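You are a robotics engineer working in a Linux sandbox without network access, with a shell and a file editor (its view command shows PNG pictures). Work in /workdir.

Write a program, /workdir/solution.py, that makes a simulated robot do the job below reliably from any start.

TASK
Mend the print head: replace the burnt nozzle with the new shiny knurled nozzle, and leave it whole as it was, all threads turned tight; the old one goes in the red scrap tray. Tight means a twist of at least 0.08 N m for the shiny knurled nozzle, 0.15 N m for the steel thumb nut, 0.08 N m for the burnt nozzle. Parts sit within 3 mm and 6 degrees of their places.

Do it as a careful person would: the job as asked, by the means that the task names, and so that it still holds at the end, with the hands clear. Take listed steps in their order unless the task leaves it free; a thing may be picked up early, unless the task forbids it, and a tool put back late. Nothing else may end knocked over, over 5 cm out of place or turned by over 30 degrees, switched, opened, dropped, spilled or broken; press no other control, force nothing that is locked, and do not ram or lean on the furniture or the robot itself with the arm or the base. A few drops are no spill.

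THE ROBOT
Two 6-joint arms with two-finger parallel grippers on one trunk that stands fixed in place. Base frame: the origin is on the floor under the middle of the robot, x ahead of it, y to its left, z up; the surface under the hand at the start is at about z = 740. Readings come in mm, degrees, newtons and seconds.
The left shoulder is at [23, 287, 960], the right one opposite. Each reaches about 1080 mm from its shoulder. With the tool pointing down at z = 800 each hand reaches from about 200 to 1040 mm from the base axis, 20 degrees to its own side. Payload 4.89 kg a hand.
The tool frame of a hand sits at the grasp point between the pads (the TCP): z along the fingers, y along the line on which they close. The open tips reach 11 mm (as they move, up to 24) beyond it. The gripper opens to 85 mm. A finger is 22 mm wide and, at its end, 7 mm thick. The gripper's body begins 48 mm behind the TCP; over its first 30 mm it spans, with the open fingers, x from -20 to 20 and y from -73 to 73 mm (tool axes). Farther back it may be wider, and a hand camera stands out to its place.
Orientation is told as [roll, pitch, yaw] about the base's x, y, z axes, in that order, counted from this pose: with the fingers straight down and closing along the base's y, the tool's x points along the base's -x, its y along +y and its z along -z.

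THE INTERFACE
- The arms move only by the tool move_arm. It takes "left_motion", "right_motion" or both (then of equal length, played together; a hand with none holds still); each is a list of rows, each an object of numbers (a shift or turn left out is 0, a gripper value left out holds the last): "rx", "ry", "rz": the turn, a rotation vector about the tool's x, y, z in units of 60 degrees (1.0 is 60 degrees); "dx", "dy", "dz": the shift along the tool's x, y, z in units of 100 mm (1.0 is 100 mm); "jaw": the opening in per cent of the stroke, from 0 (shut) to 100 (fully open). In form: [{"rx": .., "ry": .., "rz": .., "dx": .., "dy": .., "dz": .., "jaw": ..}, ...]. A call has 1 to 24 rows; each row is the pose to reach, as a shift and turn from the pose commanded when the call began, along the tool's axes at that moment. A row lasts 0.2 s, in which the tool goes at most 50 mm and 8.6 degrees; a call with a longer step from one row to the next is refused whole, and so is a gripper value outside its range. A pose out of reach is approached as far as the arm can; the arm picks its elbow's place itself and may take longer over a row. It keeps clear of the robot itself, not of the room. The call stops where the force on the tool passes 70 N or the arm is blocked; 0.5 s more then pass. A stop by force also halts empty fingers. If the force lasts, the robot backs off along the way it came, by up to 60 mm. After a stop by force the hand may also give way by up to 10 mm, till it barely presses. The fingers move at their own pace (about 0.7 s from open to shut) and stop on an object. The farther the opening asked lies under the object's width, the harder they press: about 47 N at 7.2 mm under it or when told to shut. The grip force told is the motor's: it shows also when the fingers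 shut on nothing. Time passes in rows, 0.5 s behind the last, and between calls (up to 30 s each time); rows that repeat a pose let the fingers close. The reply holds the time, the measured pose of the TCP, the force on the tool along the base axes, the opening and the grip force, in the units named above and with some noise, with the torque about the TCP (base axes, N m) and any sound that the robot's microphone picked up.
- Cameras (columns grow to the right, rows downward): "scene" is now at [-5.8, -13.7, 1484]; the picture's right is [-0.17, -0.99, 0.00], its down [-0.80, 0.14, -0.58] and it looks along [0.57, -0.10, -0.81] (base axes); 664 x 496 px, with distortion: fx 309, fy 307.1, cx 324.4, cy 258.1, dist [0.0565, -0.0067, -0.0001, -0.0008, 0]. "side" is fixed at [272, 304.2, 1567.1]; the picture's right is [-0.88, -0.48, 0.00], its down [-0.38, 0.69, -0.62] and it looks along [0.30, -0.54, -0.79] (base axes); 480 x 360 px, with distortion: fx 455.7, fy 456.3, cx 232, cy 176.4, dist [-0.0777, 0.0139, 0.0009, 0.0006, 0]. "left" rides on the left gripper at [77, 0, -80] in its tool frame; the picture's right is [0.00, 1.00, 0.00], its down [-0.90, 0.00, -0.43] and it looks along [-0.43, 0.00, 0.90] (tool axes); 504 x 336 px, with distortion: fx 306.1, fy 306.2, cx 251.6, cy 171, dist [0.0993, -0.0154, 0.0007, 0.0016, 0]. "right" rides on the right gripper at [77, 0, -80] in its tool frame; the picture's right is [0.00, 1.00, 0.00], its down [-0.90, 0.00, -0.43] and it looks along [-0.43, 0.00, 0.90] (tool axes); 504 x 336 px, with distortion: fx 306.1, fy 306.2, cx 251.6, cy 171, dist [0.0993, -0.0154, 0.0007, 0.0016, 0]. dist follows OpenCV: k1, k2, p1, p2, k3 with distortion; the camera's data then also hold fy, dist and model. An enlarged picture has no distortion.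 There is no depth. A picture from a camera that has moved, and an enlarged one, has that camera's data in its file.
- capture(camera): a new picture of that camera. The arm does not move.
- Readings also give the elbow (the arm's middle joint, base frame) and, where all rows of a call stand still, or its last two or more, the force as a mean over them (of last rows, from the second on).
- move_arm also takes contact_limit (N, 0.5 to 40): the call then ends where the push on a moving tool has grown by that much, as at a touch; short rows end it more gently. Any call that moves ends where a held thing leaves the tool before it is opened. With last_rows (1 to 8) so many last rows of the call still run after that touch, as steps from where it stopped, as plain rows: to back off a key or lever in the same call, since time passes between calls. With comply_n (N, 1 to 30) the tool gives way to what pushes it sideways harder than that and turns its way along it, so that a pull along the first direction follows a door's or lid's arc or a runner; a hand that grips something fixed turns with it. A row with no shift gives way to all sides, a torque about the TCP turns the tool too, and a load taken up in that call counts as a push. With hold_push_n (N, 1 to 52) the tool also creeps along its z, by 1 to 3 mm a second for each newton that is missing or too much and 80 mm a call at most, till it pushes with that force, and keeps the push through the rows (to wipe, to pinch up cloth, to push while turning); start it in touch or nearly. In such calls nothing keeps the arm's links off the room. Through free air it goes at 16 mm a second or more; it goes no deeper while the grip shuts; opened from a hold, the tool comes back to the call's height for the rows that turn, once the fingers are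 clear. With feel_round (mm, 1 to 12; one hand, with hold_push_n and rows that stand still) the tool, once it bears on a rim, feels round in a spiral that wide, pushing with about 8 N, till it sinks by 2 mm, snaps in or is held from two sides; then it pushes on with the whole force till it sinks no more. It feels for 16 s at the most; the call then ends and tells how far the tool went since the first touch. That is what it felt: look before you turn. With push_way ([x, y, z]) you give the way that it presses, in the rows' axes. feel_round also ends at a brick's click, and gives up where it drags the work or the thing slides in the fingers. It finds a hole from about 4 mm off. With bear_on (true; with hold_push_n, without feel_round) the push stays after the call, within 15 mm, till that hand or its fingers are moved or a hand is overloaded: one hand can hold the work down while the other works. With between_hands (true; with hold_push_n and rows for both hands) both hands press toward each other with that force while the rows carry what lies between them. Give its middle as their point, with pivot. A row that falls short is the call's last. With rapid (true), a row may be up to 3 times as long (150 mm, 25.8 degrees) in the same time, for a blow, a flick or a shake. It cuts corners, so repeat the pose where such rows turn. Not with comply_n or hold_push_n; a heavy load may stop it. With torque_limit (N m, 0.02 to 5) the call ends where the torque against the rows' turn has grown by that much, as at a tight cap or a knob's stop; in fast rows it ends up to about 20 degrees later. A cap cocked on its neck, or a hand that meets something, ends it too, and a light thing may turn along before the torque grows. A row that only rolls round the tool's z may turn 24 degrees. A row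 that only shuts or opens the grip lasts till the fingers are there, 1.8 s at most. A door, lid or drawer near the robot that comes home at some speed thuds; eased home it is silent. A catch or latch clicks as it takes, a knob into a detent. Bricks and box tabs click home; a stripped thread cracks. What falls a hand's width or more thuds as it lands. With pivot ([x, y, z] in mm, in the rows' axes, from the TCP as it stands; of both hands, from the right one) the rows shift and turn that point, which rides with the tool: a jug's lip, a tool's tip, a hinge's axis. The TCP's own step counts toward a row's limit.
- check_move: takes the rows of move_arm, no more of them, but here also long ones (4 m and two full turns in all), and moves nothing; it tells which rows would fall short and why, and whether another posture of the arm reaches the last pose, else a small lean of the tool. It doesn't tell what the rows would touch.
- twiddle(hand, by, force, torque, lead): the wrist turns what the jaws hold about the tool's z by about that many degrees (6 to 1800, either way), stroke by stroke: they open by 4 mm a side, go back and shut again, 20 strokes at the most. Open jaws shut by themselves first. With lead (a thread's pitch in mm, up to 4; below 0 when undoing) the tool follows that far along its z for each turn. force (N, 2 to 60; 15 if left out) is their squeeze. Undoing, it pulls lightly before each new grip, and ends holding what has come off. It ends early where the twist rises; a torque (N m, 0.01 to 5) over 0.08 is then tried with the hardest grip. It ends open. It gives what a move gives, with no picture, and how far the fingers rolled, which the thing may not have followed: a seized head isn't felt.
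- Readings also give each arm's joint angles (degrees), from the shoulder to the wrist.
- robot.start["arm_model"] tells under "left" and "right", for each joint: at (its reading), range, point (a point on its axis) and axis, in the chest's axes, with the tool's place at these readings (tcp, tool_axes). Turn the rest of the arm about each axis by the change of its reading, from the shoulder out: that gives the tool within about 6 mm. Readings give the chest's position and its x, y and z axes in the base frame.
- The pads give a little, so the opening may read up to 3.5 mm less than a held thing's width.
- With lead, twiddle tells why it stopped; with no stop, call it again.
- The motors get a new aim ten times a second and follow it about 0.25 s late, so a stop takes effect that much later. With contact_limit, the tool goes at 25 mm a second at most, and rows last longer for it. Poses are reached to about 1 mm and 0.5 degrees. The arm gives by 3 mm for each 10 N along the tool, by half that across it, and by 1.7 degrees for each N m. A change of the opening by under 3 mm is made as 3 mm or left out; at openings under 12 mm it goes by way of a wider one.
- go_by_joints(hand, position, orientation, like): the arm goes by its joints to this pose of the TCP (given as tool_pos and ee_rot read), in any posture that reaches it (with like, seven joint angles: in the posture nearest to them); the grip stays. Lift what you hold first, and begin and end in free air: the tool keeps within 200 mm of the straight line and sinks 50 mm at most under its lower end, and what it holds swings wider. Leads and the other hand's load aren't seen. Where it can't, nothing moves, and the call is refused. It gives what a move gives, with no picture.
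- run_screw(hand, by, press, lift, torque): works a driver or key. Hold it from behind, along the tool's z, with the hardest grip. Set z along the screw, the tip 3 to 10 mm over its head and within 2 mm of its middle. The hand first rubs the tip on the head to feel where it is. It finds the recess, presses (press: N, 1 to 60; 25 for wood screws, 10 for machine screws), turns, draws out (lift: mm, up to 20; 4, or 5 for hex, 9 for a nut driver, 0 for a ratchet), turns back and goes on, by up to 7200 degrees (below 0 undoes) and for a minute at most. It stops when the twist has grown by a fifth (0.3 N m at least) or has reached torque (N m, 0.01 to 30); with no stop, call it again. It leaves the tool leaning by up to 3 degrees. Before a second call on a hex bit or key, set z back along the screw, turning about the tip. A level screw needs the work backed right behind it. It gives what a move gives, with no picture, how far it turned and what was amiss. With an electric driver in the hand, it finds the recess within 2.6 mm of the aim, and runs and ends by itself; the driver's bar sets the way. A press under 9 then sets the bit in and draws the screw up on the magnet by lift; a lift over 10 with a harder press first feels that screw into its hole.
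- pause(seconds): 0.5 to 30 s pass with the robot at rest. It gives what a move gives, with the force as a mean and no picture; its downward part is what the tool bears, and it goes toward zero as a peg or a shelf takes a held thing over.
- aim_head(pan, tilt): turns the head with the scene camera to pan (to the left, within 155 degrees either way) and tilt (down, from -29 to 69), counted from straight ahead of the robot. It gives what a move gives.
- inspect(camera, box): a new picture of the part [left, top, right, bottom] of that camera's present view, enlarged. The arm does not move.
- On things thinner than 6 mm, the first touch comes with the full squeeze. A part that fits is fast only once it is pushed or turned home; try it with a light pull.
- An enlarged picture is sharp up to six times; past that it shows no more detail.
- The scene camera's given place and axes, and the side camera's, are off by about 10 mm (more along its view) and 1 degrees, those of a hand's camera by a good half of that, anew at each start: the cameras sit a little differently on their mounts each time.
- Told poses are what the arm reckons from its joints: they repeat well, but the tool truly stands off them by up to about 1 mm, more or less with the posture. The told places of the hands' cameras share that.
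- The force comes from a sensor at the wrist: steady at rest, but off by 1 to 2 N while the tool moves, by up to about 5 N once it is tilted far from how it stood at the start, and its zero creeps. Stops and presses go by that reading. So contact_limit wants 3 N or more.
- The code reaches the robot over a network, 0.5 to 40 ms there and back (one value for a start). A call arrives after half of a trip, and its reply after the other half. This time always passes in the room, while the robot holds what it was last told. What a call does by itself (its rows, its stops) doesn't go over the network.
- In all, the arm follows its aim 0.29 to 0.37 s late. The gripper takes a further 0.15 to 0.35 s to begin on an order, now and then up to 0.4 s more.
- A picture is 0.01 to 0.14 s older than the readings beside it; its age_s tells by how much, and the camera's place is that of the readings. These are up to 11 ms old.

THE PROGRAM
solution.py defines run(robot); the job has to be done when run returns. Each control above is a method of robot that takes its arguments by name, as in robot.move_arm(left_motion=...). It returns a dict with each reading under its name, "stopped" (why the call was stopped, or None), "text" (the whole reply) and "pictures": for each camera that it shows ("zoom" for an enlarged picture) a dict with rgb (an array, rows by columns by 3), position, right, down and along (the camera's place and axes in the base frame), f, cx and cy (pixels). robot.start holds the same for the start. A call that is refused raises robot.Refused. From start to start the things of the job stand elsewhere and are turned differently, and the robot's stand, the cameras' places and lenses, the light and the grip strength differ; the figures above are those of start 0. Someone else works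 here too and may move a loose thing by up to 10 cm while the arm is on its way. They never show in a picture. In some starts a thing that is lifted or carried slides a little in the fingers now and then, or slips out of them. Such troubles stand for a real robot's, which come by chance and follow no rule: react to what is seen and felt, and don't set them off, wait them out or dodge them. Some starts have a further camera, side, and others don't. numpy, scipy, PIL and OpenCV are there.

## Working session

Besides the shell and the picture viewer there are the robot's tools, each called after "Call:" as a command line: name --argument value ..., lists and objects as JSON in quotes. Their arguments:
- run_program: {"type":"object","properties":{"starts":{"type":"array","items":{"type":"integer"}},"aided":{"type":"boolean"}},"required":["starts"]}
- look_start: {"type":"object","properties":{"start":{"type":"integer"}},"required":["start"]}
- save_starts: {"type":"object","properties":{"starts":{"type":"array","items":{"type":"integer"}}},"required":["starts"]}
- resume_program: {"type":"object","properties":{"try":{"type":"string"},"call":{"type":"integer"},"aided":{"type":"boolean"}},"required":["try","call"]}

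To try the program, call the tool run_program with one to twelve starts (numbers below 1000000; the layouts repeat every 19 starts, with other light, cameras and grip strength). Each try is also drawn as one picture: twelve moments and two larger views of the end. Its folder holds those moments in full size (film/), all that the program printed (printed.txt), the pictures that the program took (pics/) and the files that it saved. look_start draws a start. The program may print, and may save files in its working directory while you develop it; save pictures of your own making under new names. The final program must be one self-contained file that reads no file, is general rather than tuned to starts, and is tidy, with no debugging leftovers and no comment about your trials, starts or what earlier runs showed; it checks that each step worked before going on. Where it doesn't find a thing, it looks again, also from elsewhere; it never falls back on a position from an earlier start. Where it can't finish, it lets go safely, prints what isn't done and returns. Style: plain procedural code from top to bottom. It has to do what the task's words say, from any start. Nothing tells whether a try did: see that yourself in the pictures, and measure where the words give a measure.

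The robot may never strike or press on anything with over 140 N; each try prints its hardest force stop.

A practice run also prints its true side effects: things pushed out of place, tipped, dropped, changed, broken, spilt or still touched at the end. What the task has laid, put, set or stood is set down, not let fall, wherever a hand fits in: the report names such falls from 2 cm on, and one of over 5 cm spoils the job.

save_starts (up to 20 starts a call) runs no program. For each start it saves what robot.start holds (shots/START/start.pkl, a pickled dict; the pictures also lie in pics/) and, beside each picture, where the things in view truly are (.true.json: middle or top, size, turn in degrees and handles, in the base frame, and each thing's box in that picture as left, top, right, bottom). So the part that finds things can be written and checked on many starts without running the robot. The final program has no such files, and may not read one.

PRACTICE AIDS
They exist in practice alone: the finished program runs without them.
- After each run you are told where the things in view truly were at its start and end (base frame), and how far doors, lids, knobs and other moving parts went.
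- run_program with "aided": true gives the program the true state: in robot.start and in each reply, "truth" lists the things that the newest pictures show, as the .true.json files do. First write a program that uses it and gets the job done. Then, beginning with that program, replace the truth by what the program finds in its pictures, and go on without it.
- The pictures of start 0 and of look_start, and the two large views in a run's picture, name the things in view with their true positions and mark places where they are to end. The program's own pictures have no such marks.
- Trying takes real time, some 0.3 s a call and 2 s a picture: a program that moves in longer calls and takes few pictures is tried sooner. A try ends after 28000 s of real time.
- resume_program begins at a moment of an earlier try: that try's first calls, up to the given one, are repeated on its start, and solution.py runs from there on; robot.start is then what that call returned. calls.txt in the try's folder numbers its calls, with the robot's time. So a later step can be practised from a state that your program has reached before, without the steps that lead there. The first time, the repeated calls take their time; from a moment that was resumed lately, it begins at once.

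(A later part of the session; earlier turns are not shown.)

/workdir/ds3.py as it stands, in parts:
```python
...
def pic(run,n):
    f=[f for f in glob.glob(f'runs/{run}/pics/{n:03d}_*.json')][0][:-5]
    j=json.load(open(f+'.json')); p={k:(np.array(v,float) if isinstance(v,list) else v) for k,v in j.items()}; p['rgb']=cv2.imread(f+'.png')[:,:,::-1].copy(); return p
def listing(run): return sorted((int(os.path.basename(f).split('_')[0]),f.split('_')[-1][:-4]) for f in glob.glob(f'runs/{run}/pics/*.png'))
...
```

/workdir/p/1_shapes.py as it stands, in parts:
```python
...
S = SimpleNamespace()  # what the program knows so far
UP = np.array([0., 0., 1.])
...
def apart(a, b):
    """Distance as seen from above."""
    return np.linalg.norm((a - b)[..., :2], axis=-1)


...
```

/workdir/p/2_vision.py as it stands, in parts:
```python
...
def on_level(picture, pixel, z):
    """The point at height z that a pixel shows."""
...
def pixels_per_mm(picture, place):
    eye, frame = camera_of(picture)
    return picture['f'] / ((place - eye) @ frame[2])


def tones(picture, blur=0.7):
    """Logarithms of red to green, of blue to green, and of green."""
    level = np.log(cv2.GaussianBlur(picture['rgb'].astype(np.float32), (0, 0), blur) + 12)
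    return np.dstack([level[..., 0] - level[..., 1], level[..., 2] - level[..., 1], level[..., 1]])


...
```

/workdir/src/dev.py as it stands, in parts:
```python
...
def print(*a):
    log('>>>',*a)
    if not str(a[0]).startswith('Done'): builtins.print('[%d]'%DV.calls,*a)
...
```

```bash
cd /workdir && cat p/6_*.py
```

```text
# ---------------------------------------------------------------- planning grips

LEANS = (0, -20, 20, -35, 35, 50, 60)


def fits(part, frame):
    """Whether a part that is turned like this in the hand can be put on the head."""
    if part in NOZZLES and abs(pitch_of(frame) + 90) < 15:
        return abs(frame[1, 2]) < 0.1
    return tilt_of(frame) < 12 and (part is not DUCT or frame[0, 0] > 0.9)


def landing_lean(part, frame):
    """The lean at which a part that is turned like this in the hand lands best: a nozzle lying, the others upright.
    An overturned duct is raised, tab up, till it tips onto its side."""
    on_side = (103 * np.sign(frame[1, 1]),) if part is DUCT else (90, -90)
    pitches = (*on_side, 0) if part in NOZZLES else (0, *on_side, 180)
    leans = [near(pitch - pitch_of(frame), 0) for pitch in pitches]
    return np.clip(min(leans, key=lambda lean: max(-37 - lean, 0, lean - 63)), -37, 63)


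def times_tried(angles, within):
    return sum(np.allclose(near(np.subtract(angles, tried), 0), 0, atol=within) for tried in S.tried)


def hold_from_above(part, deeper=0.):
    return (part.depth + deeper - tip_reach(part.width)) * UP


def hold_between(part, frame, leans):
    """Where a part's origin can lie deepest between the pads, with the tips off the table at these leans."""
    x, depth = np.meshgrid(np.arange(-8, 8.1, 0.25), np.arange(-2, 8.1, 0.25))
    free = np.ones(x.shape, bool)
    for lean, gap in zip(leans, (1, -1)):
        room = -lowest_point(part, (0, framed(0, 0, lean) @ frame)) - gap
        free &= depth * way(lean)[0] + (11 - x * np.sign(lean)) * abs(way(lean)[1]) <= room
    best = np.where(free, np.minimum(depth, 11 - abs(x)) + 0.01 * x, -99).argmax()
    return np.array([x.flat[best], 0, depth.flat[best] - tip_reach(part.width)])


def grips(part, pose, height, leans=LEANS):
    """Ways to grip a part at this pose: score, the hand's place and angles, the part's pose in it, and its clearance.
    The jaws may close askew on a nozzle, which then mostly turns to lie square in them."""
    place, frame = pose
    if part is DUCT:
        yaws = [(heading(frame[:, 1]) + side, 0) for side in (-90, 90)]
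    elif 20 < tilt_of(frame) < 160:
        skews = (0, -15, 15, -30, 30) if part in NOZZLES else (0,)
        yaws = [(heading(frame[:, 2]) + flip + skew, skew) for flip in (0, 180) for skew in skews]
    else:
        yaws = [(yaw, 0) for yaw in range(0, 360, 20)]
    points = obstacles(height, place)
    points = points[points[:, 2] > lowest_point(part, pose) + 3]
    for yaw, skew in yaws:
        turn = abs(near(yaw - middle_yaw(place), 0))
        for lean in leans:
            angles = (wrist_yaw(yaw, place), 0, lean)
            held = framed(yaw - skew, 0, lean).T @ frame
            after = landing_lean(part, held)
            landed = framed(0, 0, after) @ held
            if tilt_of(held) < 12 and lean == 0:
                hold = hold_from_above(part, 4.5 if part is NUT else 0)
            else:
                hold = hold_between(part, held, (lean, after))
            hand = place - framed(*angles) @ hold
            gap = clearance(points, hand, angles, part.opening)
            score = min(gap, 10) + 10 * min(gap, 0) + 7 * fits(part, held) - 0.06 * abs(lean) - 0.25 * abs(skew)
            score -= 0.01 * turn + 50 * (turn > 165) + 8 * times_tried(angles, 8)
            if part not in NOZZLES and gap > 0:
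                score += 0.5 * (tilt_of(frame) - tilt_of(landed))
            yield score, hand, angles, (hold, held), gap


def landing(part, place, angles, points):
    """Score, the hand's place and angles, and the part's pose for setting the held part down at a place."""
    frame = framed(*angles)
    origin = place - lowest_point(part, (0, frame @ S.held[1])) * UP
    hand = origin - frame @ S.held[0]
    gap = clearance(points[points[:, 2] > place[2] + 3], hand, angles, part.opening)
    effort = 0.02 * abs(wrist_yaw(angles[0], place) - S.angles[0]) + 0.03 * apart(hand, S.aim)
    return 2 * min(gap, 15) + 10 * min(gap, 0) - effort, hand, angles, (origin, frame @ S.held[1])


def landings(part, lean, shun):
    """Ways to set the held part down near its seat and away from the table's edge, with room for a good grip on it,
    and at least shun mm from where it was taken."""
    height = heights(part)
    room = room_around(height)
    distance = apart(GRID, 0 * UP)
    regrip = not fits(part, S.held[1])
    cost = 0.03 * apart(cells(), S.aim) + (0.15 if part is NUT else 0.05) * apart(cells(), seat_of(part)[0])
    cost += 0.1 * (apart(cells(), SHOULDER) - 780).clip(0)
    cost += 0.35 * (130 - room_around(height == BRINK)).clip(0)
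    cost += 0.3 * (distance - 135).clip(0) + 100 * (distance < (110 if regrip else 90))
    cost += 100 * (apart(cells(), part.pose[0]) < shun)
    cost += 0.4 * (part is not NEW) * (95 - apart(cells(), NEW.pose[0])).clip(0)
    for yaw in range(0, 360, 30):
        fit = room
        if part is DUCT:
            tab = framed(yaw, 0, lean) @ S.held[1] @ [-STUD, 0, 0]
            fit = np.minimum(room, 8 + ndimage.shift(room, -tab[1::-1] / CELL, order=0))
        merit = fit.clip(0, 50) - cost
        for side in (-1, 1):
            cell = (merit + 8 * side * (GRID @ way(yaw)) / distance.clip(1)).argmax()
            place = cells().reshape(-1, 3)[cell]
            score, hand, angles, pose = landing(part, place, (yaw, 0, lean), obstacles(height, place))
            if regrip:
                leans = [0] if part in NOZZLES or tilt_of(pose[1]) < 20 else LEANS
                score += 2 * max(grip[0] + 20 * fits(part, grip[3][1]) for grip in grips(part, pose, height, leans))
            yield score + merit.flat[cell], hand, angles


# ---------------------------------------------------------------- taking and setting down
# S.part is the part in the hand and S.held its pose in the hand frame; both are None while the hand is empty.
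# S.tried holds the hand's angles in the attempts at the present grip or landing.

def holding():
    return jaw_width() > 6 and S.now['left_finger_force'] > 2.5


def close_on(part):
    """Grip a part, no tighter than the full squeeze needs, and check its width; the sock may give till it is flat."""
    jaws(part.width - 9)
    if part is SOCK and S.now['left_finger_force'] < 25:
        jaws(0)
    if not holding() or not -(16 if part is SOCK else 3) < jaw_width() - part.width < 4.5:
        raise Trouble(f'the jaws shut to {jaw_width():.0f} mm, not on the {part.name}')


def check_hold():
    """See how the part lies in the hand. Tells whether it could be made out; the soft sock is taken on trust."""
    part, (place, frame) = S.part, S.held
    if not holding():
        raise Trouble(f'the {part.name} has slipped out')
    if part is SOCK:
        return True
    middle, radius = bounds(part, S.held)
    picture = {**close_up(tcp() + hand_frame() @ middle, radius + 4), **S.mount}
    quality, pose = refine([picture], part, S.held, [1.5, 0.5, 1, 1, 3, 3 if part is DUCT else 1])
    turns = [turned([0, 0, yaw]) @ turned([0, pitch, 0]) for pitch in range(-30, 31, 6)
             for yaw in (range(-9, 10, 3) if part is DUCT else [0])]
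    start = search(picture, part, [(place, turn @ frame) for turn in turns], 7)[1]
    other_quality, other = refine([picture], part, start, [2, 0.5, 2, 2, 4, 3])
    if other_quality > quality + 0.06:
        quality, pose = other_quality, other
    if quality < 0.25:
        return False
    # One picture tells little about distance, so a shift is put down to a slide the way the part's weight pulls.
    ray, level = pose[0] - camera_of(picture)[0], hand_frame()[2, ::-1] * [1, 0, -1]
    slide = pose[0] - place - ray * ((pose[0] - place) @ level) / (ray @ level)
    S.held = place + slide * (np.linalg.norm(slide) > 1.2), pose[1]
    return True


def reach_for_seated(part):
    """Bring the open jaws around a part that stands on its seat."""
    place = np.r_[seat_of(part)[0][:2], part.pose[0][2]] - hold_from_above(part)
    travel(place, heading(part.pose[1][:, 0]) if part is DUCT else middle_yaw(place), jaw=part.opening)
    move(place + 20 * UP)
    if move(place, step=4, contact_limit=8):
        raise Trouble(f'the fingers did not pass around the {part.name}')


def unscrew(part):
    """Turn a part off its thread, with the fingers sinking around it as it rises. Tells how far they have sunk."""
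    start, sunk = S.aim, 0.
    for _ in range(6):
        if 'come off' in twist(by=-1800, force=20, lead=-1):
            return sunk
        back = np.clip(S.aim[2] - start[2], 0, 4.5 - sunk)
        move(np.r_[start[:2], S.aim[2] - back], S.angles * [1, 0, 0])
        sunk += back
    raise Trouble(f'the {part.name} has not come off its thread')


def pull_off(part):
    """Unscrew or pull a part from its seat and lift it clear."""
    reach_for_seated(part)
    hold = hold_from_above(part, unscrew(part) if part.tight else 0)
    close_on(part)
    S.part, S.held = part, (hold, np.eye(3))
    clear = np.r_[S.aim[:2], seat_of(part)[0][2] + part.rise + 5 - hold[2]]
    if move(clear, step=4, **({} if part is SOCK else {'contact_limit': 25})):
        release()
        raise Trouble(f'the {part.name} still holds fast')


def pick_up(part):
    """Take a loose part, after a last look from just over it."""
    _, hand, angles, (hold, held), _ = first_in_reach(grips(part, part.pose, heights(part)))
    S.tried.append(angles)
    frame = framed(*angles)
    back = (min(bounds(part, part.pose)[1], 20) + 16) * frame[:, 2]
    if not approach(hand + back, angles, part.opening):
        raise Trouble(f'something is in the way to the {part.name}')
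    if not still_there(part):
        raise Trouble(f'the {part.name} is no longer where it was')
    hand = part.pose[0] - frame @ hold
    move(hand + back)
    if move(hand, step=4, contact_limit=6) and np.linalg.norm(tcp() - hand) > 2:
        raise Trouble(f'the fingers did not pass around the {part.name}')
    hold = (part.pose[0] - tcp()) @ frame * [1, 0, 1]
    close_on(part)
    if jaw_width() > part.width + 1.2:  # it has not turned square
        held = frame.T @ part.pose[1]
    S.part, S.held, S.tried = part, (hold, held), []
    move(S.aim + 10 * UP, step=5)
    move(S.aim + 25 * frame[:, 2])


def free_height(start, goal):
    """How high the upright hand, however it is turned, has to be to take the held part from one place to another."""
    distance = room_around(footprint(np.array([start, goal])))
    underside = np.interp(distance, [32, 39, 46, 57, 78, 113], [-24, -5, 4, 13, 32, 58], right=np.inf)
    radius = np.linalg.norm(np.vstack(S.part.solids), axis=1).max()
    underside[distance < radius + 16] = min(S.held[0][2] - radius, -24)
    return min((heights(S.part).clip(25) - underside).max() + 6, SAFE)


def carry(place, yaw, lowest=0):
    """Take the held part over a place, no higher than need be, and turn it at the lower end of its way."""
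    here, there = free_height(S.aim, S.aim), max(free_height(place, place), lowest)
    between = max(free_height(S.aim, place), there)
    start, before = station(S.aim, S.angles[0], 0)[0], [S.angles[0], 0, 0]
    goal, after = station(place, yaw, 0)
    midway = after if here < there else before
    for spot, angles in ((np.r_[S.aim[:2], max(S.aim[2], S.table + here)], S.angles),
                         (start + here * UP, before), (start + here * UP, midway), (start + between * UP, midway),
                         (goal + between * UP, midway), (goal + there * UP, midway), (goal + there * UP, after)):
        if np.linalg.norm(np.r_[spot - S.aim, angles - S.angles]) > 3:
            move(spot, angles, step=25)


def release():
    """Open the jaws from the part and draw them back along the fingers."""
    frame = hand_frame()
    S.part.pose = tcp() + frame @ S.held[0], frame @ S.held[1]
    jaws(S.part.opening + 3)
    S.part, S.held, S.tried = None, None, []
    move(S.aim + 30 * frame[:, 2])


def set_down(options):
    """Lower the held part in the best of these ways till it is felt to land, and let go of it."""
    for _ in range(4):
        _, hand, angles = first_in_reach([(each[0] - 60 * times_tried(each[2], 40), *each[1:]) for each in options])
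        S.tried.append(angles)
        carry(hand, angles[0], hand[2] + 35 - S.table)
        if come_down(hand + 30 * UP, angles):
            move(np.r_[hand[:2], S.table], step=1.5, contact_limit=4)
        if tcp()[2] < hand[2] + 12:
            break
    release()


def set_aside(shun=0):
    carry(S.aim, S.angles[0])
    check_hold()
    set_down(list(landings(S.part, landing_lean(S.part, S.held[1]), shun)))


def topple_duct():
    """Tip a duct that lies on its side onto its foot, with a brisk push against its upper rim."""
    place, frame = DUCT.pose
    push = way(heading(-frame[:, 2]))
    start = place - 32 * push + (13 + tip_reach(0)) * UP
    if approach(start + 15 * UP, (heading(push) + 90, 0, 0), 0) and not move(start, step=3, contact_limit=6):
        move(start + 46 * push, step=48)


def push_clear(part):
    """Push a part that is hemmed in toward more room, with the shut fingers, but not out toward the table's edge."""
    (place, frame), height = part.pose, heights(part)
    room, points, body, options = room_around(height), obstacles(height, place), np.vstack(part.solids) @ frame.T, []
    for angle in range(0, 360, 20):
        push = way(angle)
        behind = (body[np.abs(body @ way(angle + 90)) < 16] @ -push).max() + 3
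        if behind > 30 or apart(place + 30 * push, HEAD.pose[0]) > max(apart(place, HEAD.pose[0]) + 5, 125):
            continue
        gain = np.mean([min(room.flat[apart(cells(), place + far * push).argmin()], 25) for far in (15, 30)])
        gain += min(max(grip[4] for grip in grips(part, (place + 30 * push, frame), height, [0])), 8)
        for turn, lean, level in itertools.product((0, 90, 180, 270), (0, -20, 20), (3, 8)):
            angles = (wrist_yaw(angle + turn, place), 0, lean)
            tips = np.r_[place[:2], S.table + level + abs(lean) / 5] - (behind + (8 if turn % 180 else 12)) * push
            hand = tips + tip_reach(0) * framed(*angles)[:, 2]
            gap = min(clearance(points, hand + far * push, angles, 0) for far in (0, 15, 30))
            effort = 0.1 * abs(lean) + 0.3 * level + 50 * (abs(angles[0] - middle_yaw(place)) > 165)
            options.append((gain + 10 * min(gap, 1.5) - effort, hand, angles, push))
    _, hand, angles, push = first_in_reach(options)
    if approach(hand + 35 * UP, angles, 0) and not move(hand, step=3, contact_limit=5):
        move(hand + 33 * push, step=3, contact_limit=6)
        move(S.aim - 3 * push)


def hemmed_in(part):
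    return max(grips(part, part.pose, heights(part)), key=lambda grip: grip[0])[4] < 0


def take(part):
    """Get hold of a part where it was last seen, after making it lie so that the fingers can pass around it."""
    if on_seat(part, part.pose):
        return pull_off(part)
    if hemmed_in(part):
        survey(part.pose[0])
    for _ in range(3):
        if part is DUCT and 50 < tilt_of(part.pose[1]) < 130:
            topple_duct()
        elif hemmed_in(part):
            push_clear(part)
        else:
            break
        locate(part)
    pick_up(part)
```

```bash
cd /workdir && cat p/7_*.py; cat ed.py mk.sh; cat src/dev.py
```

```text
# ---------------------------------------------------------------- the steps of the job

def on_head(pose):
    return pose[0][2] > S.table + 50


def take_off(part):
    """Take a part off the head and set it on the table."""
    if not S.failures or on_head(locate(part)):
        take(part)
        set_aside()
        if on_head(locate(part)):
            raise Trouble(f'the {part.name} is still on the head')


def in_tray(pose):
    place, frame = TRAY.pose
    return (np.abs((pose[0] - place) @ frame) < [38, 33, 20]).all()


def scrap(part):
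    """Put a part in the scrap tray, unless it is seen to lie there."""
    if S.failures or not on_head(part.pose):
        locate(part)
    locate(TRAY)
    if in_tray(part.pose):
        return
    take(part)
    travel(TRAY.pose[0], S.angles[0])
    if not still_there(TRAY):
        locate(TRAY)
    check_hold()
    floor, lean = TRAY.pose[0] - 8 * UP, landing_lean(part, S.held[1])
    points = obstacles(heights(part), floor)
    options = [landing(part, floor, (yaw, 0, lean + more), points)
               for more in (0, -30, 30) for yaw in range(0, 360, 15)]
    set_down([(score - abs(angles[2] - lean), hand, angles) for score, hand, angles, _ in options])
    if not in_tray(locate(part)):
        raise Trouble(f'the {part.name} is not in the tray')


def fetch(part):
    """Take a part in a grip that will do to put it on the head, turning or moving it on the table as needed."""
    for attempt in range(4):
        take(part)
        if fits(part, S.held[1]):
            return
        set_aside(shun=30 * attempt)
        locate(part)
    raise Trouble(f'no good grip on the {part.name} was found')


def sight_tab():
    """Touch up the held duct's place along the pads by the hole in its tab, which lies right under the camera."""
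    place, frame = S.held
    picture = {**close_up(tcp() + hand_frame() @ (place + frame @ [-STUD, 0, -6]), 15), **S.mount}
    quality, (seen, _) = refine([picture], TAB, S.held, [1, 1, 0, 0, 0, 0])
    if quality > 0.25:
        S.held = np.r_[seen[0], place[1:]], frame


def lower_onto_seat(part):
    """Line the held part up over its seat, lower it till it rests there and let go of it."""
    seat, seat_frame = seat_of(part)
    yaw = heading(seat_frame[:, 0]) if part in (DUCT, NUT) else middle_yaw(seat)
    if tilt_of(S.held[1]) > 45:  # it lies across the fingers, so the hand has to lie level
        carry(seat + 70 * way(yaw + 85), yaw + 85, SAFE)
        check_hold()
        move(S.aim, S.angles + [0, 0, 90])
        move(np.r_[(seat - framed(*S.angles) @ S.held[0])[:2], S.aim[2]])
    else:
        carry(seat, yaw)
    move(seat + (part.rise + 8) * UP - framed(*S.angles) @ S.held[0])
    for nudge in (0, -0.7, 0.7):
        if not (check_hold() and fits(part, S.held[1])):
            raise Trouble(f'the {part.name} has slid in the fingers')
        angles = S.angles * [1, 0, 0] + [0, 0, -pitch_of(S.held[1]) if part in (NEW, DUCT) else 0]
        if part is DUCT:
            sight_tab()
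            angles[0] = near(yaw + nudge - heading(S.held[1][:, 0]), angles[0])
        home = seat - framed(*angles) @ S.held[0]
        move(home + (part.rise + 4) * UP, angles)
        move(home - 3 * UP, step=2, contact_limit=15 if part is SOCK else 5)
        if tcp()[2] - home[2] > part.loose and part.tight:
            down = (-UP @ hand_frame() @ TOOL).tolist()
            act('move_arm', left_motion=[{}] * 3, hold_push_n=8, feel_round=4, push_way=down)
            take_bearings()
        if tcp()[2] - home[2] <= part.loose:
            return release()
        move(home + (part.rise + 8) * UP, step=5)
    raise Trouble(f'the {part.name} does not go onto its seat')


def tighten(part):
    """Screw a part down, with the fingers following it, then prove its twist with the wrist's sensor."""
    reach_for_seated(part)
    home = seat_of(part)[0] - hold_from_above(part)
    for _ in range(5):
        if twist(by=1800, force=15, lead=1, torque=1.5 * part.tight):
            break
        move(np.r_[home[:2], min(S.aim[2], home[2] + 3)], S.angles * [1, 0, 0])
    else:
        raise Trouble(f'the {part.name} does not draw tight')
    move(home, S.angles * [1, 0, 0], step=2)
    close_on(part)
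    slack, twists = S.now['left_moment'][2], [0]
    while max(twists) < 1.5 * part.tight and len(twists) < 9:
        move(S.aim, S.angles - [3, 0, 0])
        twists.append(S.now['left_moment'][2] - slack)
    jaws(part.opening)
    if max(twists) < 1.2 * part.tight:
        raise Trouble(f'the {part.name} bore only {max(twists):.2f} N m')


def press_sock():
    """Press the sock home with the finger tips on either side of the nozzle's tip."""
    home = seat_of(SOCK)[0] + (13.3 + tip_reach(10)) * UP
    travel(home, S.angles[0], jaw=10)
    move(np.r_[home[:2], SOCK.pose[0][2] + 13.3 + tip_reach(10) + 6])
    move(home - 15 * UP, step=1, contact_limit=38)
    if 'snap' not in S.now['text']:
        act('move_arm', left_motion=[{}] * 8, hold_push_n=50)
        take_bearings()
    move(home + 20 * UP, jaw=20)


def at_home(part, pose):
    seat, frame = seat_of(part)
    aligned = part is not DUCT or abs(near(heading(pose[1][:, 0]) - heading(frame[:, 0]), 0)) < 4
    upright = part.tight or tilt_of(pose[1]) < 5
    down = abs(pose[0][2] - seat[2]) < (4 if part is DUCT else 2.2)
    return on_seat(part, pose) and aligned and upright and down


def put_on(part):
    """Put a part on the head and make it fast."""
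    if not at_home(part, locate(part)):
        fetch(part)
        lower_onto_seat(part)
    if part.tight:
        tighten(part)
    if part is SOCK:
        press_sock()
    part.pose = seat_of(part)
    if not at_home(part, locate(part)):
        raise Trouble(f'the {part.name} does not sit home')


def fallen_pose(part):
    """Where a part that has slipped out most likely is: back on its seat, or on the table under the hand."""
    place = tcp() + hand_frame() @ S.held[0]
    if apart(place, seat_of(part)[0]) < 10:
        return seat_of(part)
    roll, lean, level = part.rests[0]
    return np.r_[place[:2], S.table + level], framed(0, roll, lean)


def let_go():
    """Set down whatever is in the hand and rise clear. Tells whether that worked."""
    for _ in range(4):
        try:
            if S.part and holding():
                set_aside()
            elif S.part:
                S.part.pose = fallen_pose(S.part)
                S.part = S.held = None
            if holding():
                jaws(min(jaw_width() + 10, 85))
            if tcp()[2] < S.table + 100:
                move(S.aim + 30 * hand_frame()[:, 2], contact_limit=15)
            travel(S.aim, S.angles[0], 220)
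            return True
        except (Trouble, S.robot.Refused) as trouble:
            print(f'While letting go: {trouble}.')
    return False


def park_right_arm():
    frame = Rotation.from_euler('xyz', S.now['right_ee_rot'], degrees=True).as_matrix() @ TOOL
    shift = (np.array([400., -560., 1100.]) - S.now['right_tool_pos']) @ frame / 100
    act('move_arm', right_motion=[dict(zip(('dx', 'dy', 'dz'), (shift * i / 20).tolist())) for i in range(1, 21)])


def get_ready(robot):
    """Forget all, note how the hand's camera is mounted, and put the right arm out of the way."""
    vars(S).update(robot=robot, now=robot.start, table=740., mount_error=np.zeros(6), first_bare=None,
                   part=None, held=None, tried=[], failures=0, aim=np.zeros(3), angles=np.zeros(3))
    for thing in PARTS + [TRAY, HEAD]:
        thing.pose = None
    take_bearings()
    S.camera = act('capture', camera='left')['pictures']['left']
    S.mount = {key: np.array(S.camera[key]) @ hand_frame() for key in ('right', 'down', 'along')}
    S.mount['position'] = (S.camera['position'] - tcp()) @ hand_frame()
    park_right_arm()


def run(robot):
    get_ready(robot)
    steps = [('find and measure the head', measure_head),
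             ('find the new nozzle', locate, NEW),
             ('take off the thumb nut', take_off, NUT),
             ('take off the cooling duct', take_off, DUCT),
             ('take off the silicone sock', take_off, SOCK),
             ('put the burnt nozzle in the scrap tray', scrap, OLD),
             ('screw in the new nozzle', put_on, NEW),
             ('press on the silicone sock', put_on, SOCK),
             ('put on the cooling duct', put_on, DUCT),
             ('screw on the thumb nut', put_on, NUT),
             ('see that the burnt nozzle lies in the scrap tray', scrap, OLD)]
    while steps and S.failures < 8:
        words, step, *part = steps[0]
        try:
            step(*part)
        except (Trouble, robot.Refused) as trouble:
            print(f'Could not {words}: {trouble}.')
            S.failures += 1
            if not let_go():
                break
        else:
            print(f'Done: {words}.')
            steps, S.failures = steps[1:], 0
    let_go()
    if steps:
        print('Not done: ' + '; '.join(words for words, *_ in steps) + '.')
def sub(p,a,b):
    s=open(p).read(); assert s.count(a)==1,(p,a,s.count(a)); open(p,'w').write(s.replace(a,b))
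def between(p,a,b,new):
    s=open(p).read(); i=s.index(a); j=s.index(b,i) if b else len(s); open(p,'w').write(s[:i]+new+s[j:])
P1,P2,P3,P4,P5,P6,P7='p/1_shapes.py p/2_vision.py p/3_arm.py p/4_map.py p/5_find.py p/6_hands.py p/7_job.py'.split(); DEV='src/dev.py'
#!/bin/sh
# mk.sh [extra files] : build solution.py
cd /workdir; cat p/[1-9]*.py "$@" > solution.py; python3 -m py_compile solution.py && wc -l solution.py


# ================================================================= dev harness
import pickle, traceback, time as _time, builtins
np.set_printoptions(precision=2,suppress=True,linewidth=170)
DV=SimpleNamespace(calls=0,truth={},shots=[],log=open('log.txt','w'),maps=[],notes=[],ctx=[],inject={})
def log(*a): builtins.print('[%d %.0f]'%(DV.calls,S.now['time_s']),*a,file=DV.log,flush=True)
def print(*a):
    log('>>>',*a)
    if not str(a[0]).startswith('Done'): builtins.print('[%d]'%DV.calls,*a)
TNAME={'thumb nut':'steel thumb nut','cooling duct':'cooling duct','silicone sock':'silicone sock','burnt nozzle':'burnt nozzle','new nozzle':'shiny knurled nozzle','scrap tray':'scrap tray'}
def truth_err(thing,pose):
    t=DV.truth.get(TNAME.get(getattr(thing,'name',''),''))
    if not t or pose is None: return ''
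    return 'err %s truetilt %s'%(bounds(thing,pose)[0]-t['centre'],t['tilt'])
_act=act
def act(control,**a):
    DV.calls+=1
    if DV.calls>2500: raise RuntimeError('too many calls')
    r=_act(control,**a)
    for t in r.get('truth') or []: DV.truth[t['name']]=t
    if control in('capture','inspect'):
        pic=r['pictures']['zoom' if control=='inspect' else a['camera']]
        p={k:v for k,v in pic.items() if k!='rgb'}; p['png']=cv2.imencode('.png',pic['rgb'])[1]
        DV.shots.append(dict(tag=' '.join(DV.ctx[-2:]),pic=p,tcp=tcp(),R=hand_frame(),w=jaw_width(),truth=dict(DV.truth),call=DV.calls,err=S.mount_error.copy(),held=S.held,head=HEAD.pose,fits=[]))
    else:
        ex=[l for l in r['text'].split('\n') if not l.startswith(('left_','right_','chest','head pan','time_s','left joints','right joints'))]
        if ex and ex!=['every row is in reach']: log('   ',control,' | '.join(ex).replace('the force on the tool changed by as much as was asked; the commanded pose now lies on the row\'s line, as far along as the tool got','touch')[:300],'F',S.now['left_contact_force'],'M',S.now['left_moment'][2],'w',jaw_width(),'z',tcp()[2],(tcp()-HEAD.pose[0]).round() if 'left the tool' in r['text'] else '')
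    return r
def wrap(name,show=None,before=None):
    f=globals()[name]
    def g(*a,**k):
        DV.ctx.append(name+(':'+a[0].name if a and hasattr(a[0],'name') else ''))
        if before: before(*a,**k)
        try: r=f(*a,**k)
        finally: tag=DV.ctx.pop()
        if show:
            x=show(r,*a,**k)
            if x is not None: log(tag,x)
        return r
    globals()[name]=g
def P(pose): return None if pose is None else '%s tilt %.1f az %.0f yaw %.1f'%(pose[0]-(HEAD.pose[0] if HEAD.pose else 0),tilt_of(pose[1]),heading(pose[1][:,2]),heading(pose[1][:,0]))
def H(pose): return '%s pitch %.1f roll %.1f yaw %.1f'%(pose[0],pitch_of(pose[1]),np.degrees(np.arcsin(pose[1][1,2])),heading(pose[1][:,0]))
_refine=refine
def refine(pictures,shape,pose,freedom):
    q,r=_refine(pictures,shape,pose,freedom)
    DV.notes.append('%.2f'%q); DV.shots[-1]['fits'].append((getattr(shape,'name','whole'),q,r))
    return q,r
def notes():
    n=' '.join(DV.notes); DV.notes.clear(); return 'q['+n+']'
def held_truth():
    t=DV.truth.get(TNAME[S.part.name])
    return '' if not t else 'err %s truetilt %s'%(bounds(S.part,S.held)[0]-(t['centre']-tcp())@hand_frame(),t['tilt'])
wrap('find_head',lambda r:(P(HEAD.pose),HEAD.pose[0],notes()))
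wrap('calibrate',lambda r,p,d:(S.mount_error,HEAD.pose[0],round(heading(HEAD.pose[1][:,0]),2)))
wrap('examine',lambda r,t,p:'%s -> %s %s %s'%((p-HEAD.pose[0]).round(),P(r),notes(),truth_err(t,r)))
def keep_map(r,c):
    DV.maps.append(dict(call=DV.calls,bare=np.packbits(S.bare),colours=S.colours.astype(np.float16),clutter=S.clutter.astype(np.uint16),head=HEAD.pose,tone=S.table_tone,truth=dict(DV.truth))); return S.table_tone
wrap('survey',keep_map)
wrap('likely_places',lambda r,t:([(x-HEAD.pose[0])[:2].round().tolist() for x in r[:5]],'true',(np.array(DV.truth[TNAME[t.name]]['centre'])-HEAD.pose[0]).round() if TNAME[t.name] in DV.truth else ''))
wrap('first_in_reach',lambda r,*a:'score %.1f hand %s angles %s %s'%(r[0],r[1]-HEAD.pose[0],np.array(r[2]),(H(r[3])+' gap %.1f'%r[4] if len(r)>4 else r[3]) if len(r)>3 else ''))
wrap('still_there',lambda r,t:'%s %s %s'%(r,notes(),truth_err(t,t.pose)))
wrap('pick_up',lambda r,p:'%s w %.1f %s %s'%(H(S.held),jaw_width(),notes(),held_truth()))
wrap('check_hold',lambda r:'%s %s w %.1f gf %.0f %s %s'%(r,H(S.held),jaw_width(),S.now['left_finger_force'],notes(),held_truth()))
wrap('sight_tab',lambda r:'%s %s %s'%(H(S.held),notes(),held_truth()))
wrap('release',None,lambda:log('release',S.part.name,'low %.1f'%(lowest_point(S.part,(tcp()+hand_frame()@S.held[0],hand_frame()@S.held[1]))-S.table),'at',tcp()+hand_frame()@S.held[0]-seat_of(S.part)[0]))
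wrap('push_clear',lambda r,p:'F %s'%S.now['left_contact_force']); wrap('topple_duct',lambda r:'')
for n in('pull_off','lower_onto_seat','press_sock','measure_head'): wrap(n)
wrap('tighten',lambda r,p:'')
wrap('free_height',lambda r,a,b:DV.notes.append('h%.0f'%r)); _fh=free_height
wrap('carry',lambda r,*a:'%s to %s %s'%(S.part.name,(tcp()-HEAD.pose[0]).round(),notes()))
_move=move
def move(place,angles=None,*a,**k):
    r=_move(place,angles,*a,**k)
    if DV.ctx and DV.ctx[-1].startswith('tighten') and jaw_width()<24 and angles is not None: log('   proof',S.now['left_moment'][2],jaw_width())
    return r
_run=run
def run(robot):
    DV.truth={t['name']:t for t in robot.start.get('truth') or []}; DV.truth0=dict(DV.truth)
    try: _run(robot)
    except Exception: traceback.print_exc(); traceback.print_exc(file=DV.log)
    pickle.dump(dict(shots=DV.shots,maps=DV.maps,truth0=DV.truth0),open('data.pkl','wb'))
```

```bash
cd /workdir && cat ds3.py; echo ------; cat ds2.py; echo ------; cat t58.py; echo -----; cat t56.py; echo ----; cat mkres.py
```

```text
exec(open('ds2.py').read())
import json,os
warnings.simplefilter('ignore')
def P(pose): return None if pose is None else '%s tilt %.1f az %.0f yaw %.1f'%(pose[0]-(HEAD.pose[0] if HEAD.pose else 0),tilt_of(pose[1]),heading(pose[1][:,2]),heading(pose[1][:,0]))
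def pic(run,n):
    f=[f for f in glob.glob(f'runs/{run}/pics/{n:03d}_*.json')][0][:-5]
    j=json.load(open(f+'.json')); p={k:(np.array(v,float) if isinstance(v,list) else v) for k,v in j.items()}; p['rgb']=cv2.imread(f+'.png')[:,:,::-1].copy(); return p
def listing(run): return sorted((int(os.path.basename(f).split('_')[0]),f.split('_')[-1][:-4]) for f in glob.glob(f'runs/{run}/pics/*.png'))
def surveys(run):
    l=[n for n,k in listing(run) if k=='left' and n>20]; return [l[i:i+4] for i in range(0,len(l)-3,4)]
def do_survey(run,ns):
    views=[]
    for n in ns:
        p=pic(run,n); fr=np.array([p['right'],p['down'],p['along']])
        tips=p['position']+np.array([0,-0.9*(13-77)-0.43*90.5,-0.43*(13-77)+0.9*90.5])@fr
        views.append((p,project(p,tips)[1]))
    views.sort(key=lambda v:near(heading(-v[0]['right'])-90-middle_yaw(HEAD.pose[0]),0))
    map_table(views); return views
def setup(run,xy):
    for t in PARTS+[TRAY]: t.pose=None
    S.mount_error=np.zeros(6); S.table=740.; S.first_bare=None; S.tried=[]; S.held=None; S.failures=0
    HEAD.pose=np.r_[xy,740.],framed(90)
    z=[n for n,k in listing(run) if k=='zoom']; ps=[pic(run,n) for n in z[1:9]]
    calibrate(ps[:4],40); calibrate(ps,14)
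    for p in (NUT,DUCT,SOCK,OLD): p.pose=seat_of(p)
    do_survey(run,surveys(run)[0])
def mapim():
    col=np.nanmedian(S.colours,0); g=np.exp(col[...,2]); im=np.nan_to_num(np.dstack([g*np.exp(col[...,0]),g,g*np.exp(col[...,1])])-12).clip(0,255).astype(np.uint8); return im
def turn(im): return np.ascontiguousarray(im.transpose(1,0,2)[::-1,::-1])
def hm(h): return cv2.applyColorMap((np.sqrt(h.clip(0,270))*15).astype(np.uint8),cv2.COLORMAP_JET)[:,:,::-1]
------
import sys,time,glob,pickle,warnings
exec(''.join(open(f).read() for f in sorted(glob.glob('/workdir/p/[1-9]*.py'))))
np.set_printoptions(precision=2,suppress=True,linewidth=170)
S.mount_error=np.zeros(6); S.table=740.
def load(run):
    D=pickle.load(open(f'runs/{run}/data.pkl','rb'))
    for s in D['shots']:
        s['pic']['rgb']=cv2.imdecode(s['pic'].pop('png'),1)
        for k in ('position','right','down','along'): s['pic'][k]=np.array(s['pic'][k],float)
    return D
RUNS=['016_start%d'%s for s in (0,3,13,14,15,16,17)]+['015_start%d'%s for s in (3,7,10)]
CAL=pickle.load(open('cal1.pkl','rb'))
TN={'steel thumb nut':NUT,'cooling duct':DUCT,'silicone sock':SOCK,'burnt nozzle':OLD,'shiny knurled nozzle':NEW}
def draw(picture,shape,pose,im=None,col=(0,255,0)):
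    im=picture['rgb'].copy() if im is None else im
    p,n=outline(picture,shape,pose)
    for u in project(picture,pose[0]+p@pose[1].T): cv2.circle(im,tuple(int(x) for x in np.rint(u*16)),14,col,-1,cv2.LINE_AA,4)
    return im
def sheet(ims,cols,out='m.png',size=(504,336),labels=None):
    W,H=size; rows=(len(ims)+cols-1)//cols; M=np.zeros((rows*H,cols*W,3),np.uint8)
    for k,i in enumerate(ims):
        f=min(W/i.shape[1],H/i.shape[0]); i=cv2.resize(i,None,fx=f,fy=f,interpolation=cv2.INTER_AREA if f<1 else cv2.INTER_CUBIC)[:H,:W]
        M[k//cols*H:k//cols*H+i.shape[0],k%cols*W:k%cols*W+i.shape[1]]=i
        if labels: cv2.putText(M,labels[k],(k%cols*W+3,k//cols*H+13),0,0.45,(255,0,255),1)
    cv2.imwrite(out,M[:,:,::-1])
def load2(run):
    D=load(run); s0=D['shots'][0]
    S.mount={k:s0['pic'][k]@s0['R'] for k in('right','down','along')}; S.mount['position']=(s0['pic']['position']-s0['tcp'])@s0['R']
    for s in D['shots']:
        if s['pic']['position'][2]<1400:
            for k,v in S.mount.items(): s['pic'][k]=s['R']@v+(s['tcp'] if k=='position' else 0)
    return D
------
exec(open('ds3.py').read())
from multiprocessing import Pool
cases=pickle.load(open('nut57.pkl','rb'))
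if len(NUT.rests)==3: NUT.rests.append((0,50,11.1))
_refine=refine; F=[]
def refine(*a): r=_refine(*a); F.append(r); return r
def rough(picture,pose):
    if (camera_of(picture)[0]-pose[0])@pose[1][:,2]<0: return 0
    pts=np.vstack([circle(r,6) for r in (4.7,5.6,6.5,7.4,8.3)]); sc=pixels_per_mm(picture,pose[0])
    g=np.linalg.norm(slopes(picture,NUT,sc,0.3),axis=2)
    st=ndimage.map_coordinates(g,project(picture,pose[0]+pts@pose[1].T).T[::-1],order=1)
    return np.mean(st>0.15)
def job(c):
    global travel,close_up
    S.mount_error=c['err']; HEAD.pose=c['head']; S.table=HEAD.pose[0][2]; S.table_tone=c['tone']; S.angles=np.zeros(3); S.held=None
    it=iter((c['A'],c['B'])); travel=lambda *a,**k:None; close_up=lambda *a:next(it); F.clear()
    r=examine(NUT,c['place']); ok=(r is None)==(c['t'] is None) and (r is None or abs(tilt_of(r[1])-c['t'])<15)
    return ok,c['t'],'%s true %s -> %s | '%(c['name'],c['t'],None if r is None else round(tilt_of(r[1])))+'; '.join('t%.0f q%.2f r%.2f e%.2f z%.0f'%(tilt_of(p[1]),q,np.mean([rough(x,p) for x in (c['A'],c['B'])]),np.mean([edged_all_round(NUT,x,p) for x in (c['A'],c['B'])]),lowest_point(NUT,p)-S.table) for q,p in F)
with Pool(2) as p: R=p.map(job,cases)
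k=0
for ok,t,s in R:
    if not ok or t is None or t>10 or (k:=k+1)<14: print('  ' if ok else 'XX',s)
print(sum(r[0] for r in R),len(R))
-----
exec(open('ds3.py').read())
run='049_start303'; setup(run,(465,13)); print(S.mount_error,HEAD.pose[0],surveys(run))
ims=[turn(mapim()),turn(hm(heights(NEW)))]
TRAY.pose=refine([pic(run,152),pic(run,156)],TRAY,(np.array([345,80,752.]),framed(90)),[2,2,2,3,3,6])[1]; explain(TRAY)
for p in (NUT,DUCT,SOCK,OLD): p.pose=None
def fitnoz(a,b,xy):
    A,B=pic(run,a),pic(run,b); pose=search(B,NEW,[(np.r_[xy,747.3],framed(y,0,90)) for y in range(0,360,6)],24)[1]; return refine([A,B],NEW,pose,[2,2,2,3,3,6])[1]
NEW.pose=fitnoz(190,193,(411,123)); explain(NEW); print(P(NEW.pose),P(TRAY.pose))
def show():
    for g in sorted(grips(NEW,NEW.pose,heights(NEW)),key=lambda g:-g[0])[:3]: print('   ',round(g[0],1),np.array(g[2]),round(g[4],1))
show(); do_survey(run,surveys(run)[1]); show(); ims+=[turn(mapim()),turn(hm(heights(NEW)))]
NEW.pose=fitnoz(213,216,(411,100)); explain(NEW); print(P(NEW.pose)); show()
for n in (184,190,193,213,216,222,230,232,248,250):
    p=pic(run,n); sc,pose=search(p,TRAY,[(np.array([355,90,752.]),framed(y)) for y in range(50,110,2)],25); print(n,round(sc,2),pose[0],round(heading(pose[1][:,0])))
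sheet(ims,4,size=(400,400))
----
# mkres.py run call step[,step...] : build a solution that resumes there.  step = put_on:DUCT, take:DUCT ...
import sys,subprocess
from ds2 import *
run,call,steps=sys.argv[1],int(sys.argv[2]),sys.argv[3].split(',')
D=load(run); s=[s for s in D['shots'] if s['call']<=call][-1]; s0=D['shots'][0]
m=[m for m in D['maps']][0]
poses={}
mount={k:(s0['pic'][k]@s0['R']).tolist() for k in('right','down','along')}; mount['position']=((s0['pic']['position']-s0['tcp'])@s0['R']).tolist()
for sh in D['shots']:
    if sh['call']<=call and 'examine' in sh['tag'] and sh['fits']:
        n,q,p=max(sh['fits'],key=lambda f:f[1])
        if q>0.33: poses[n]=(p[0].tolist(),p[1].tolist())
src='''
def run(robot):
    DV.truth={t['name']:t for t in robot.start.get('truth') or []}; DV.truth0=dict(DV.truth)
    globals()['park_right_arm']=lambda:None
    if 'left_tool_pos' not in robot.start: robot.start=robot.pause(seconds=0.5)
    get_ready(robot)
    j=S.now['left_joint angles']
    if abs(S.angles[2])<5: S.angles[0]=near(S.angles[0],j[6]-j[0])
    S.mount_error=np.array(%r); HEAD.pose=(np.array(%r),np.array(%r)); S.table=HEAD.pose[0][2]
    known=%r; S.mount={k:np.array(v) for k,v in %r.items()}
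    for t in PARTS+[TRAY]:
        if t.name in known: t.pose=tuple(np.array(x) for x in known[t.name])
    try:
        jaws(60); survey(HEAD.pose[0])
        for f,p in %r:
            S.failures=1
            while S.failures<3:
                try: globals()[f](globals()[p]); log('>>> Done',f,p); break
                except Trouble as e: print(f,p,e); S.failures+=1; let_go()
    except Exception: traceback.print_exc(); traceback.print_exc(file=DV.log)
    pickle.dump(dict(shots=DV.shots,maps=DV.maps,truth0=DV.truth0),open('data.pkl','wb'))
def get(p): locate(p); fetch(p); check_hold(); set_aside()
'''%(s['err'].tolist(),s['head'][0].tolist(),s['head'][1].tolist(),poses,mount,[tuple(x.split(':')) for x in steps])
open('src/res.py','w').write(src); print(subprocess.getoutput('./mk.sh src/dev.py src/res.py'),list(poses))
```

```bash
cd /workdir && cat > t60.py <<'EOF'
exec(open('ds3.py').read())
# all scene pictures with known head place: from clean runs (first zoom) and saved starts
import glob
def sightings(picture,thr):
    red, blue, _ = np.moveaxis(tones(picture, 0.6), 2, 0)
    blueness = blue - red
    labels, count = ndimage.label(blueness > np.maximum(thr, 0.3 * ndimage.maximum_filter(blueness, 9)))
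    found = []
    for label in range(1, count + 1):
        pixels = np.argwhere(labels == label)[:, ::-1]
        place = on_level(picture, pixels.mean(0), S.table + 100)
        scale, size = pixels_per_mm(picture, place), np.ptp(pixels, axis=0).max() + 1
        in_reach = 350 < place[0] < 850 and -300 < place[1] < 500
        if in_reach and 14 * scale < size < 48 * scale and len(pixels) > 0.25 * size ** 2:
            around = ndimage.binary_dilation(labels == label, iterations=int(8 * scale) + 2)
            orange = np.percentile(-blueness[around], 90)
            found.append((apart(place, 0 * UP) - 400 * min(orange, 0.8), place,blueness[labels==label].max(),orange))
    return sorted(found, key=lambda each: each[0])
for run in sorted(glob.glob('runs/04[39]_start*')):
    run=run[5:]; L=listing(run); n=[n for n,k in L if k=='scene' and n>0]
    if not n: continue
    p=pic(run,n[0])
    print(run,n[0],' || '.join(' '.join('(%.0f,%.0f b%.2f o%.2f)'%(f[1][0],f[1][1],f[2],f[3]) for f in sightings(p,t)[:3]) for t in (0.25,0.12)))
EOF
timeout 200 python3 t60.py; ls runs/049_start305/pics; ls shots | head -50 | tr '\n' ' '
```

```text
043_start200 3 (696,110 b0.90 o0.81) || (696,110 b0.90 o0.81) (679,-277 b0.35 o-0.07)
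043_start201 3 (661,12 b0.81 o0.84) (811,-172 b0.31 o0.58) || (661,12 b0.81 o0.84) (811,-172 b0.31 o0.61)
043_start202 3 (500,62 b0.87 o0.65) || (500,62 b0.87 o0.65) (663,-113 b0.30 o0.80) (738,28 b0.39 o0.88)
043_start203 3 (521,175 b1.22 o0.96) (673,-8 b0.64 o0.95) (751,143 b0.70 o0.97) || (521,175 b1.22 o0.96) (672,-8 b0.64 o0.95) (751,143 b0.70 o0.99)
043_start204 3 (565,19 b1.09 o0.61) (729,-169 b0.55 o0.78) (800,-29 b0.68 o1.04) || (565,19 b1.09 o0.61) (729,-168 b0.55 o0.77) (800,-29 b0.68 o1.04)
043_start205 3 (554,10 b0.74 o0.63) || (554,10 b0.74 o0.65) (704,-173 b0.25 o0.68) (788,-39 b0.33 o0.60)
043_start206 3 (528,16 b0.84 o0.64) || (528,16 b0.84 o0.64) (798,-24 b0.30 o0.88) (716,-161 b0.27 o0.62)
043_start207 3 (653,-30 b0.75 o0.62) (806,-198 b0.34 o0.37) || (653,-30 b0.75 o0.62) (472,-122 b0.29 o0.06) (805,-198 b0.34 o0.44)
043_start208 3 (489,14 b0.74 o0.48) (761,-34 b0.48 o0.82) (686,-171 b0.40 o0.58) || (489,14 b0.74 o0.49) (763,-34 b0.48 o0.86) (685,-172 b0.40 o0.65)
043_start209 3 (557,-34 b1.34 o0.82) (712,-215 b0.61 o0.87) (780,-81 b0.64 o1.01) || (557,-34 b1.34 o0.82) (711,-215 b0.61 o0.86) (781,-80 b0.64 o1.00)
043_start210 3 (626,100 b1.23 o0.68) (806,-92 b0.61 o0.76) || (626,100 b1.23 o0.68) (806,-92 b0.61 o0.76)
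043_start211 3 (637,-2 b0.59 o0.61) || (637,-2 b0.59 o0.74) (782,-169 b0.21 o0.69)
049_start300 3 (563,-11 b1.01 o0.58) (709,-195 b0.53 o0.68) (790,-64 b0.57 o0.92) || (563,-11 b1.01 o0.58) (709,-195 b0.53 o0.73) (791,-64 b0.57 o0.97)
049_start301 3 (506,22 b0.77 o0.50) || (507,22 b0.77 o0.50) (692,-148 b0.30 o0.71) (770,-14 b0.39 o0.93)
049_start302 3 (664,-41 b1.10 o0.73) (818,-216 b0.40 o0.55) || (664,-41 b1.10 o0.73) (479,-138 b0.26 o0.09) (819,-217 b0.40 o0.58)
049_start303 3 (452,19 b1.05 o0.67) (643,-167 b0.44 o0.88) || (452,19 b1.05 o0.67) (643,-166 b0.44 o0.88) (715,-29 b0.45 o1.05)
049_start304 3 (558,-52 b1.07 o0.54) (785,-106 b0.69 o0.84) (709,-239 b0.60 o0.65) || (558,-52 b1.07 o0.54) (388,-139 b0.32 o0.01) (785,-107 b0.69 o0.90)
049_start305 3  || (607,97 b0.46 o0.52) (781,-94 b0.21 o0.63)
049_start306 3 (682,15 b0.76 o0.66) (841,-161 b0.37 o0.48) || (683,15 b0.76 o0.65) (839,-159 b0.37 o0.56)
049_start307 3 (638,7 b0.90 o0.57) (782,-182 b0.43 o0.73) || (638,7 b0.90 o0.57) (783,-183 b0.43 o0.73)
049_start308 3 (617,55 b1.08 o0.89) (789,-134 b0.46 o0.67) || (617,55 b1.08 o0.89) (789,-135 b0.46 o0.69)
049_start309 3 (512,155 b1.16 o0.69) (666,-34 b0.50 o0.76) (749,111 b0.56 o0.84) || (512,155 b1.16 o0.69) (665,-34 b0.50 o0.75) (750,112 b0.56 o1.14)
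049_start310 3 (518,167 b0.97 o0.72) (698,-17 b0.54 o0.79) (791,130 b0.61 o1.04) || (518,167 b0.97 o0.72) (697,-17 b0.54 o0.80) (792,130 b0.61 o1.02)
049_start311 3 (613,-29 b1.06 o0.69) (776,-202 b0.46 o0.50) || (613,-29 b1.06 o0.69) (438,-123 b0.35 o0.13) (776,-202 b0.46 o0.52)
000_left.json
000_left.png
000_right.json
000_right.png
000_scene.json
000_scene.png
000_side.json
000_side.png
001_left.json
001_left.png
003_scene.json
003_scene.png
0 1 10 11 12 13 14 15 16 17 18 2 3 4 5 6 7 8 9 
```

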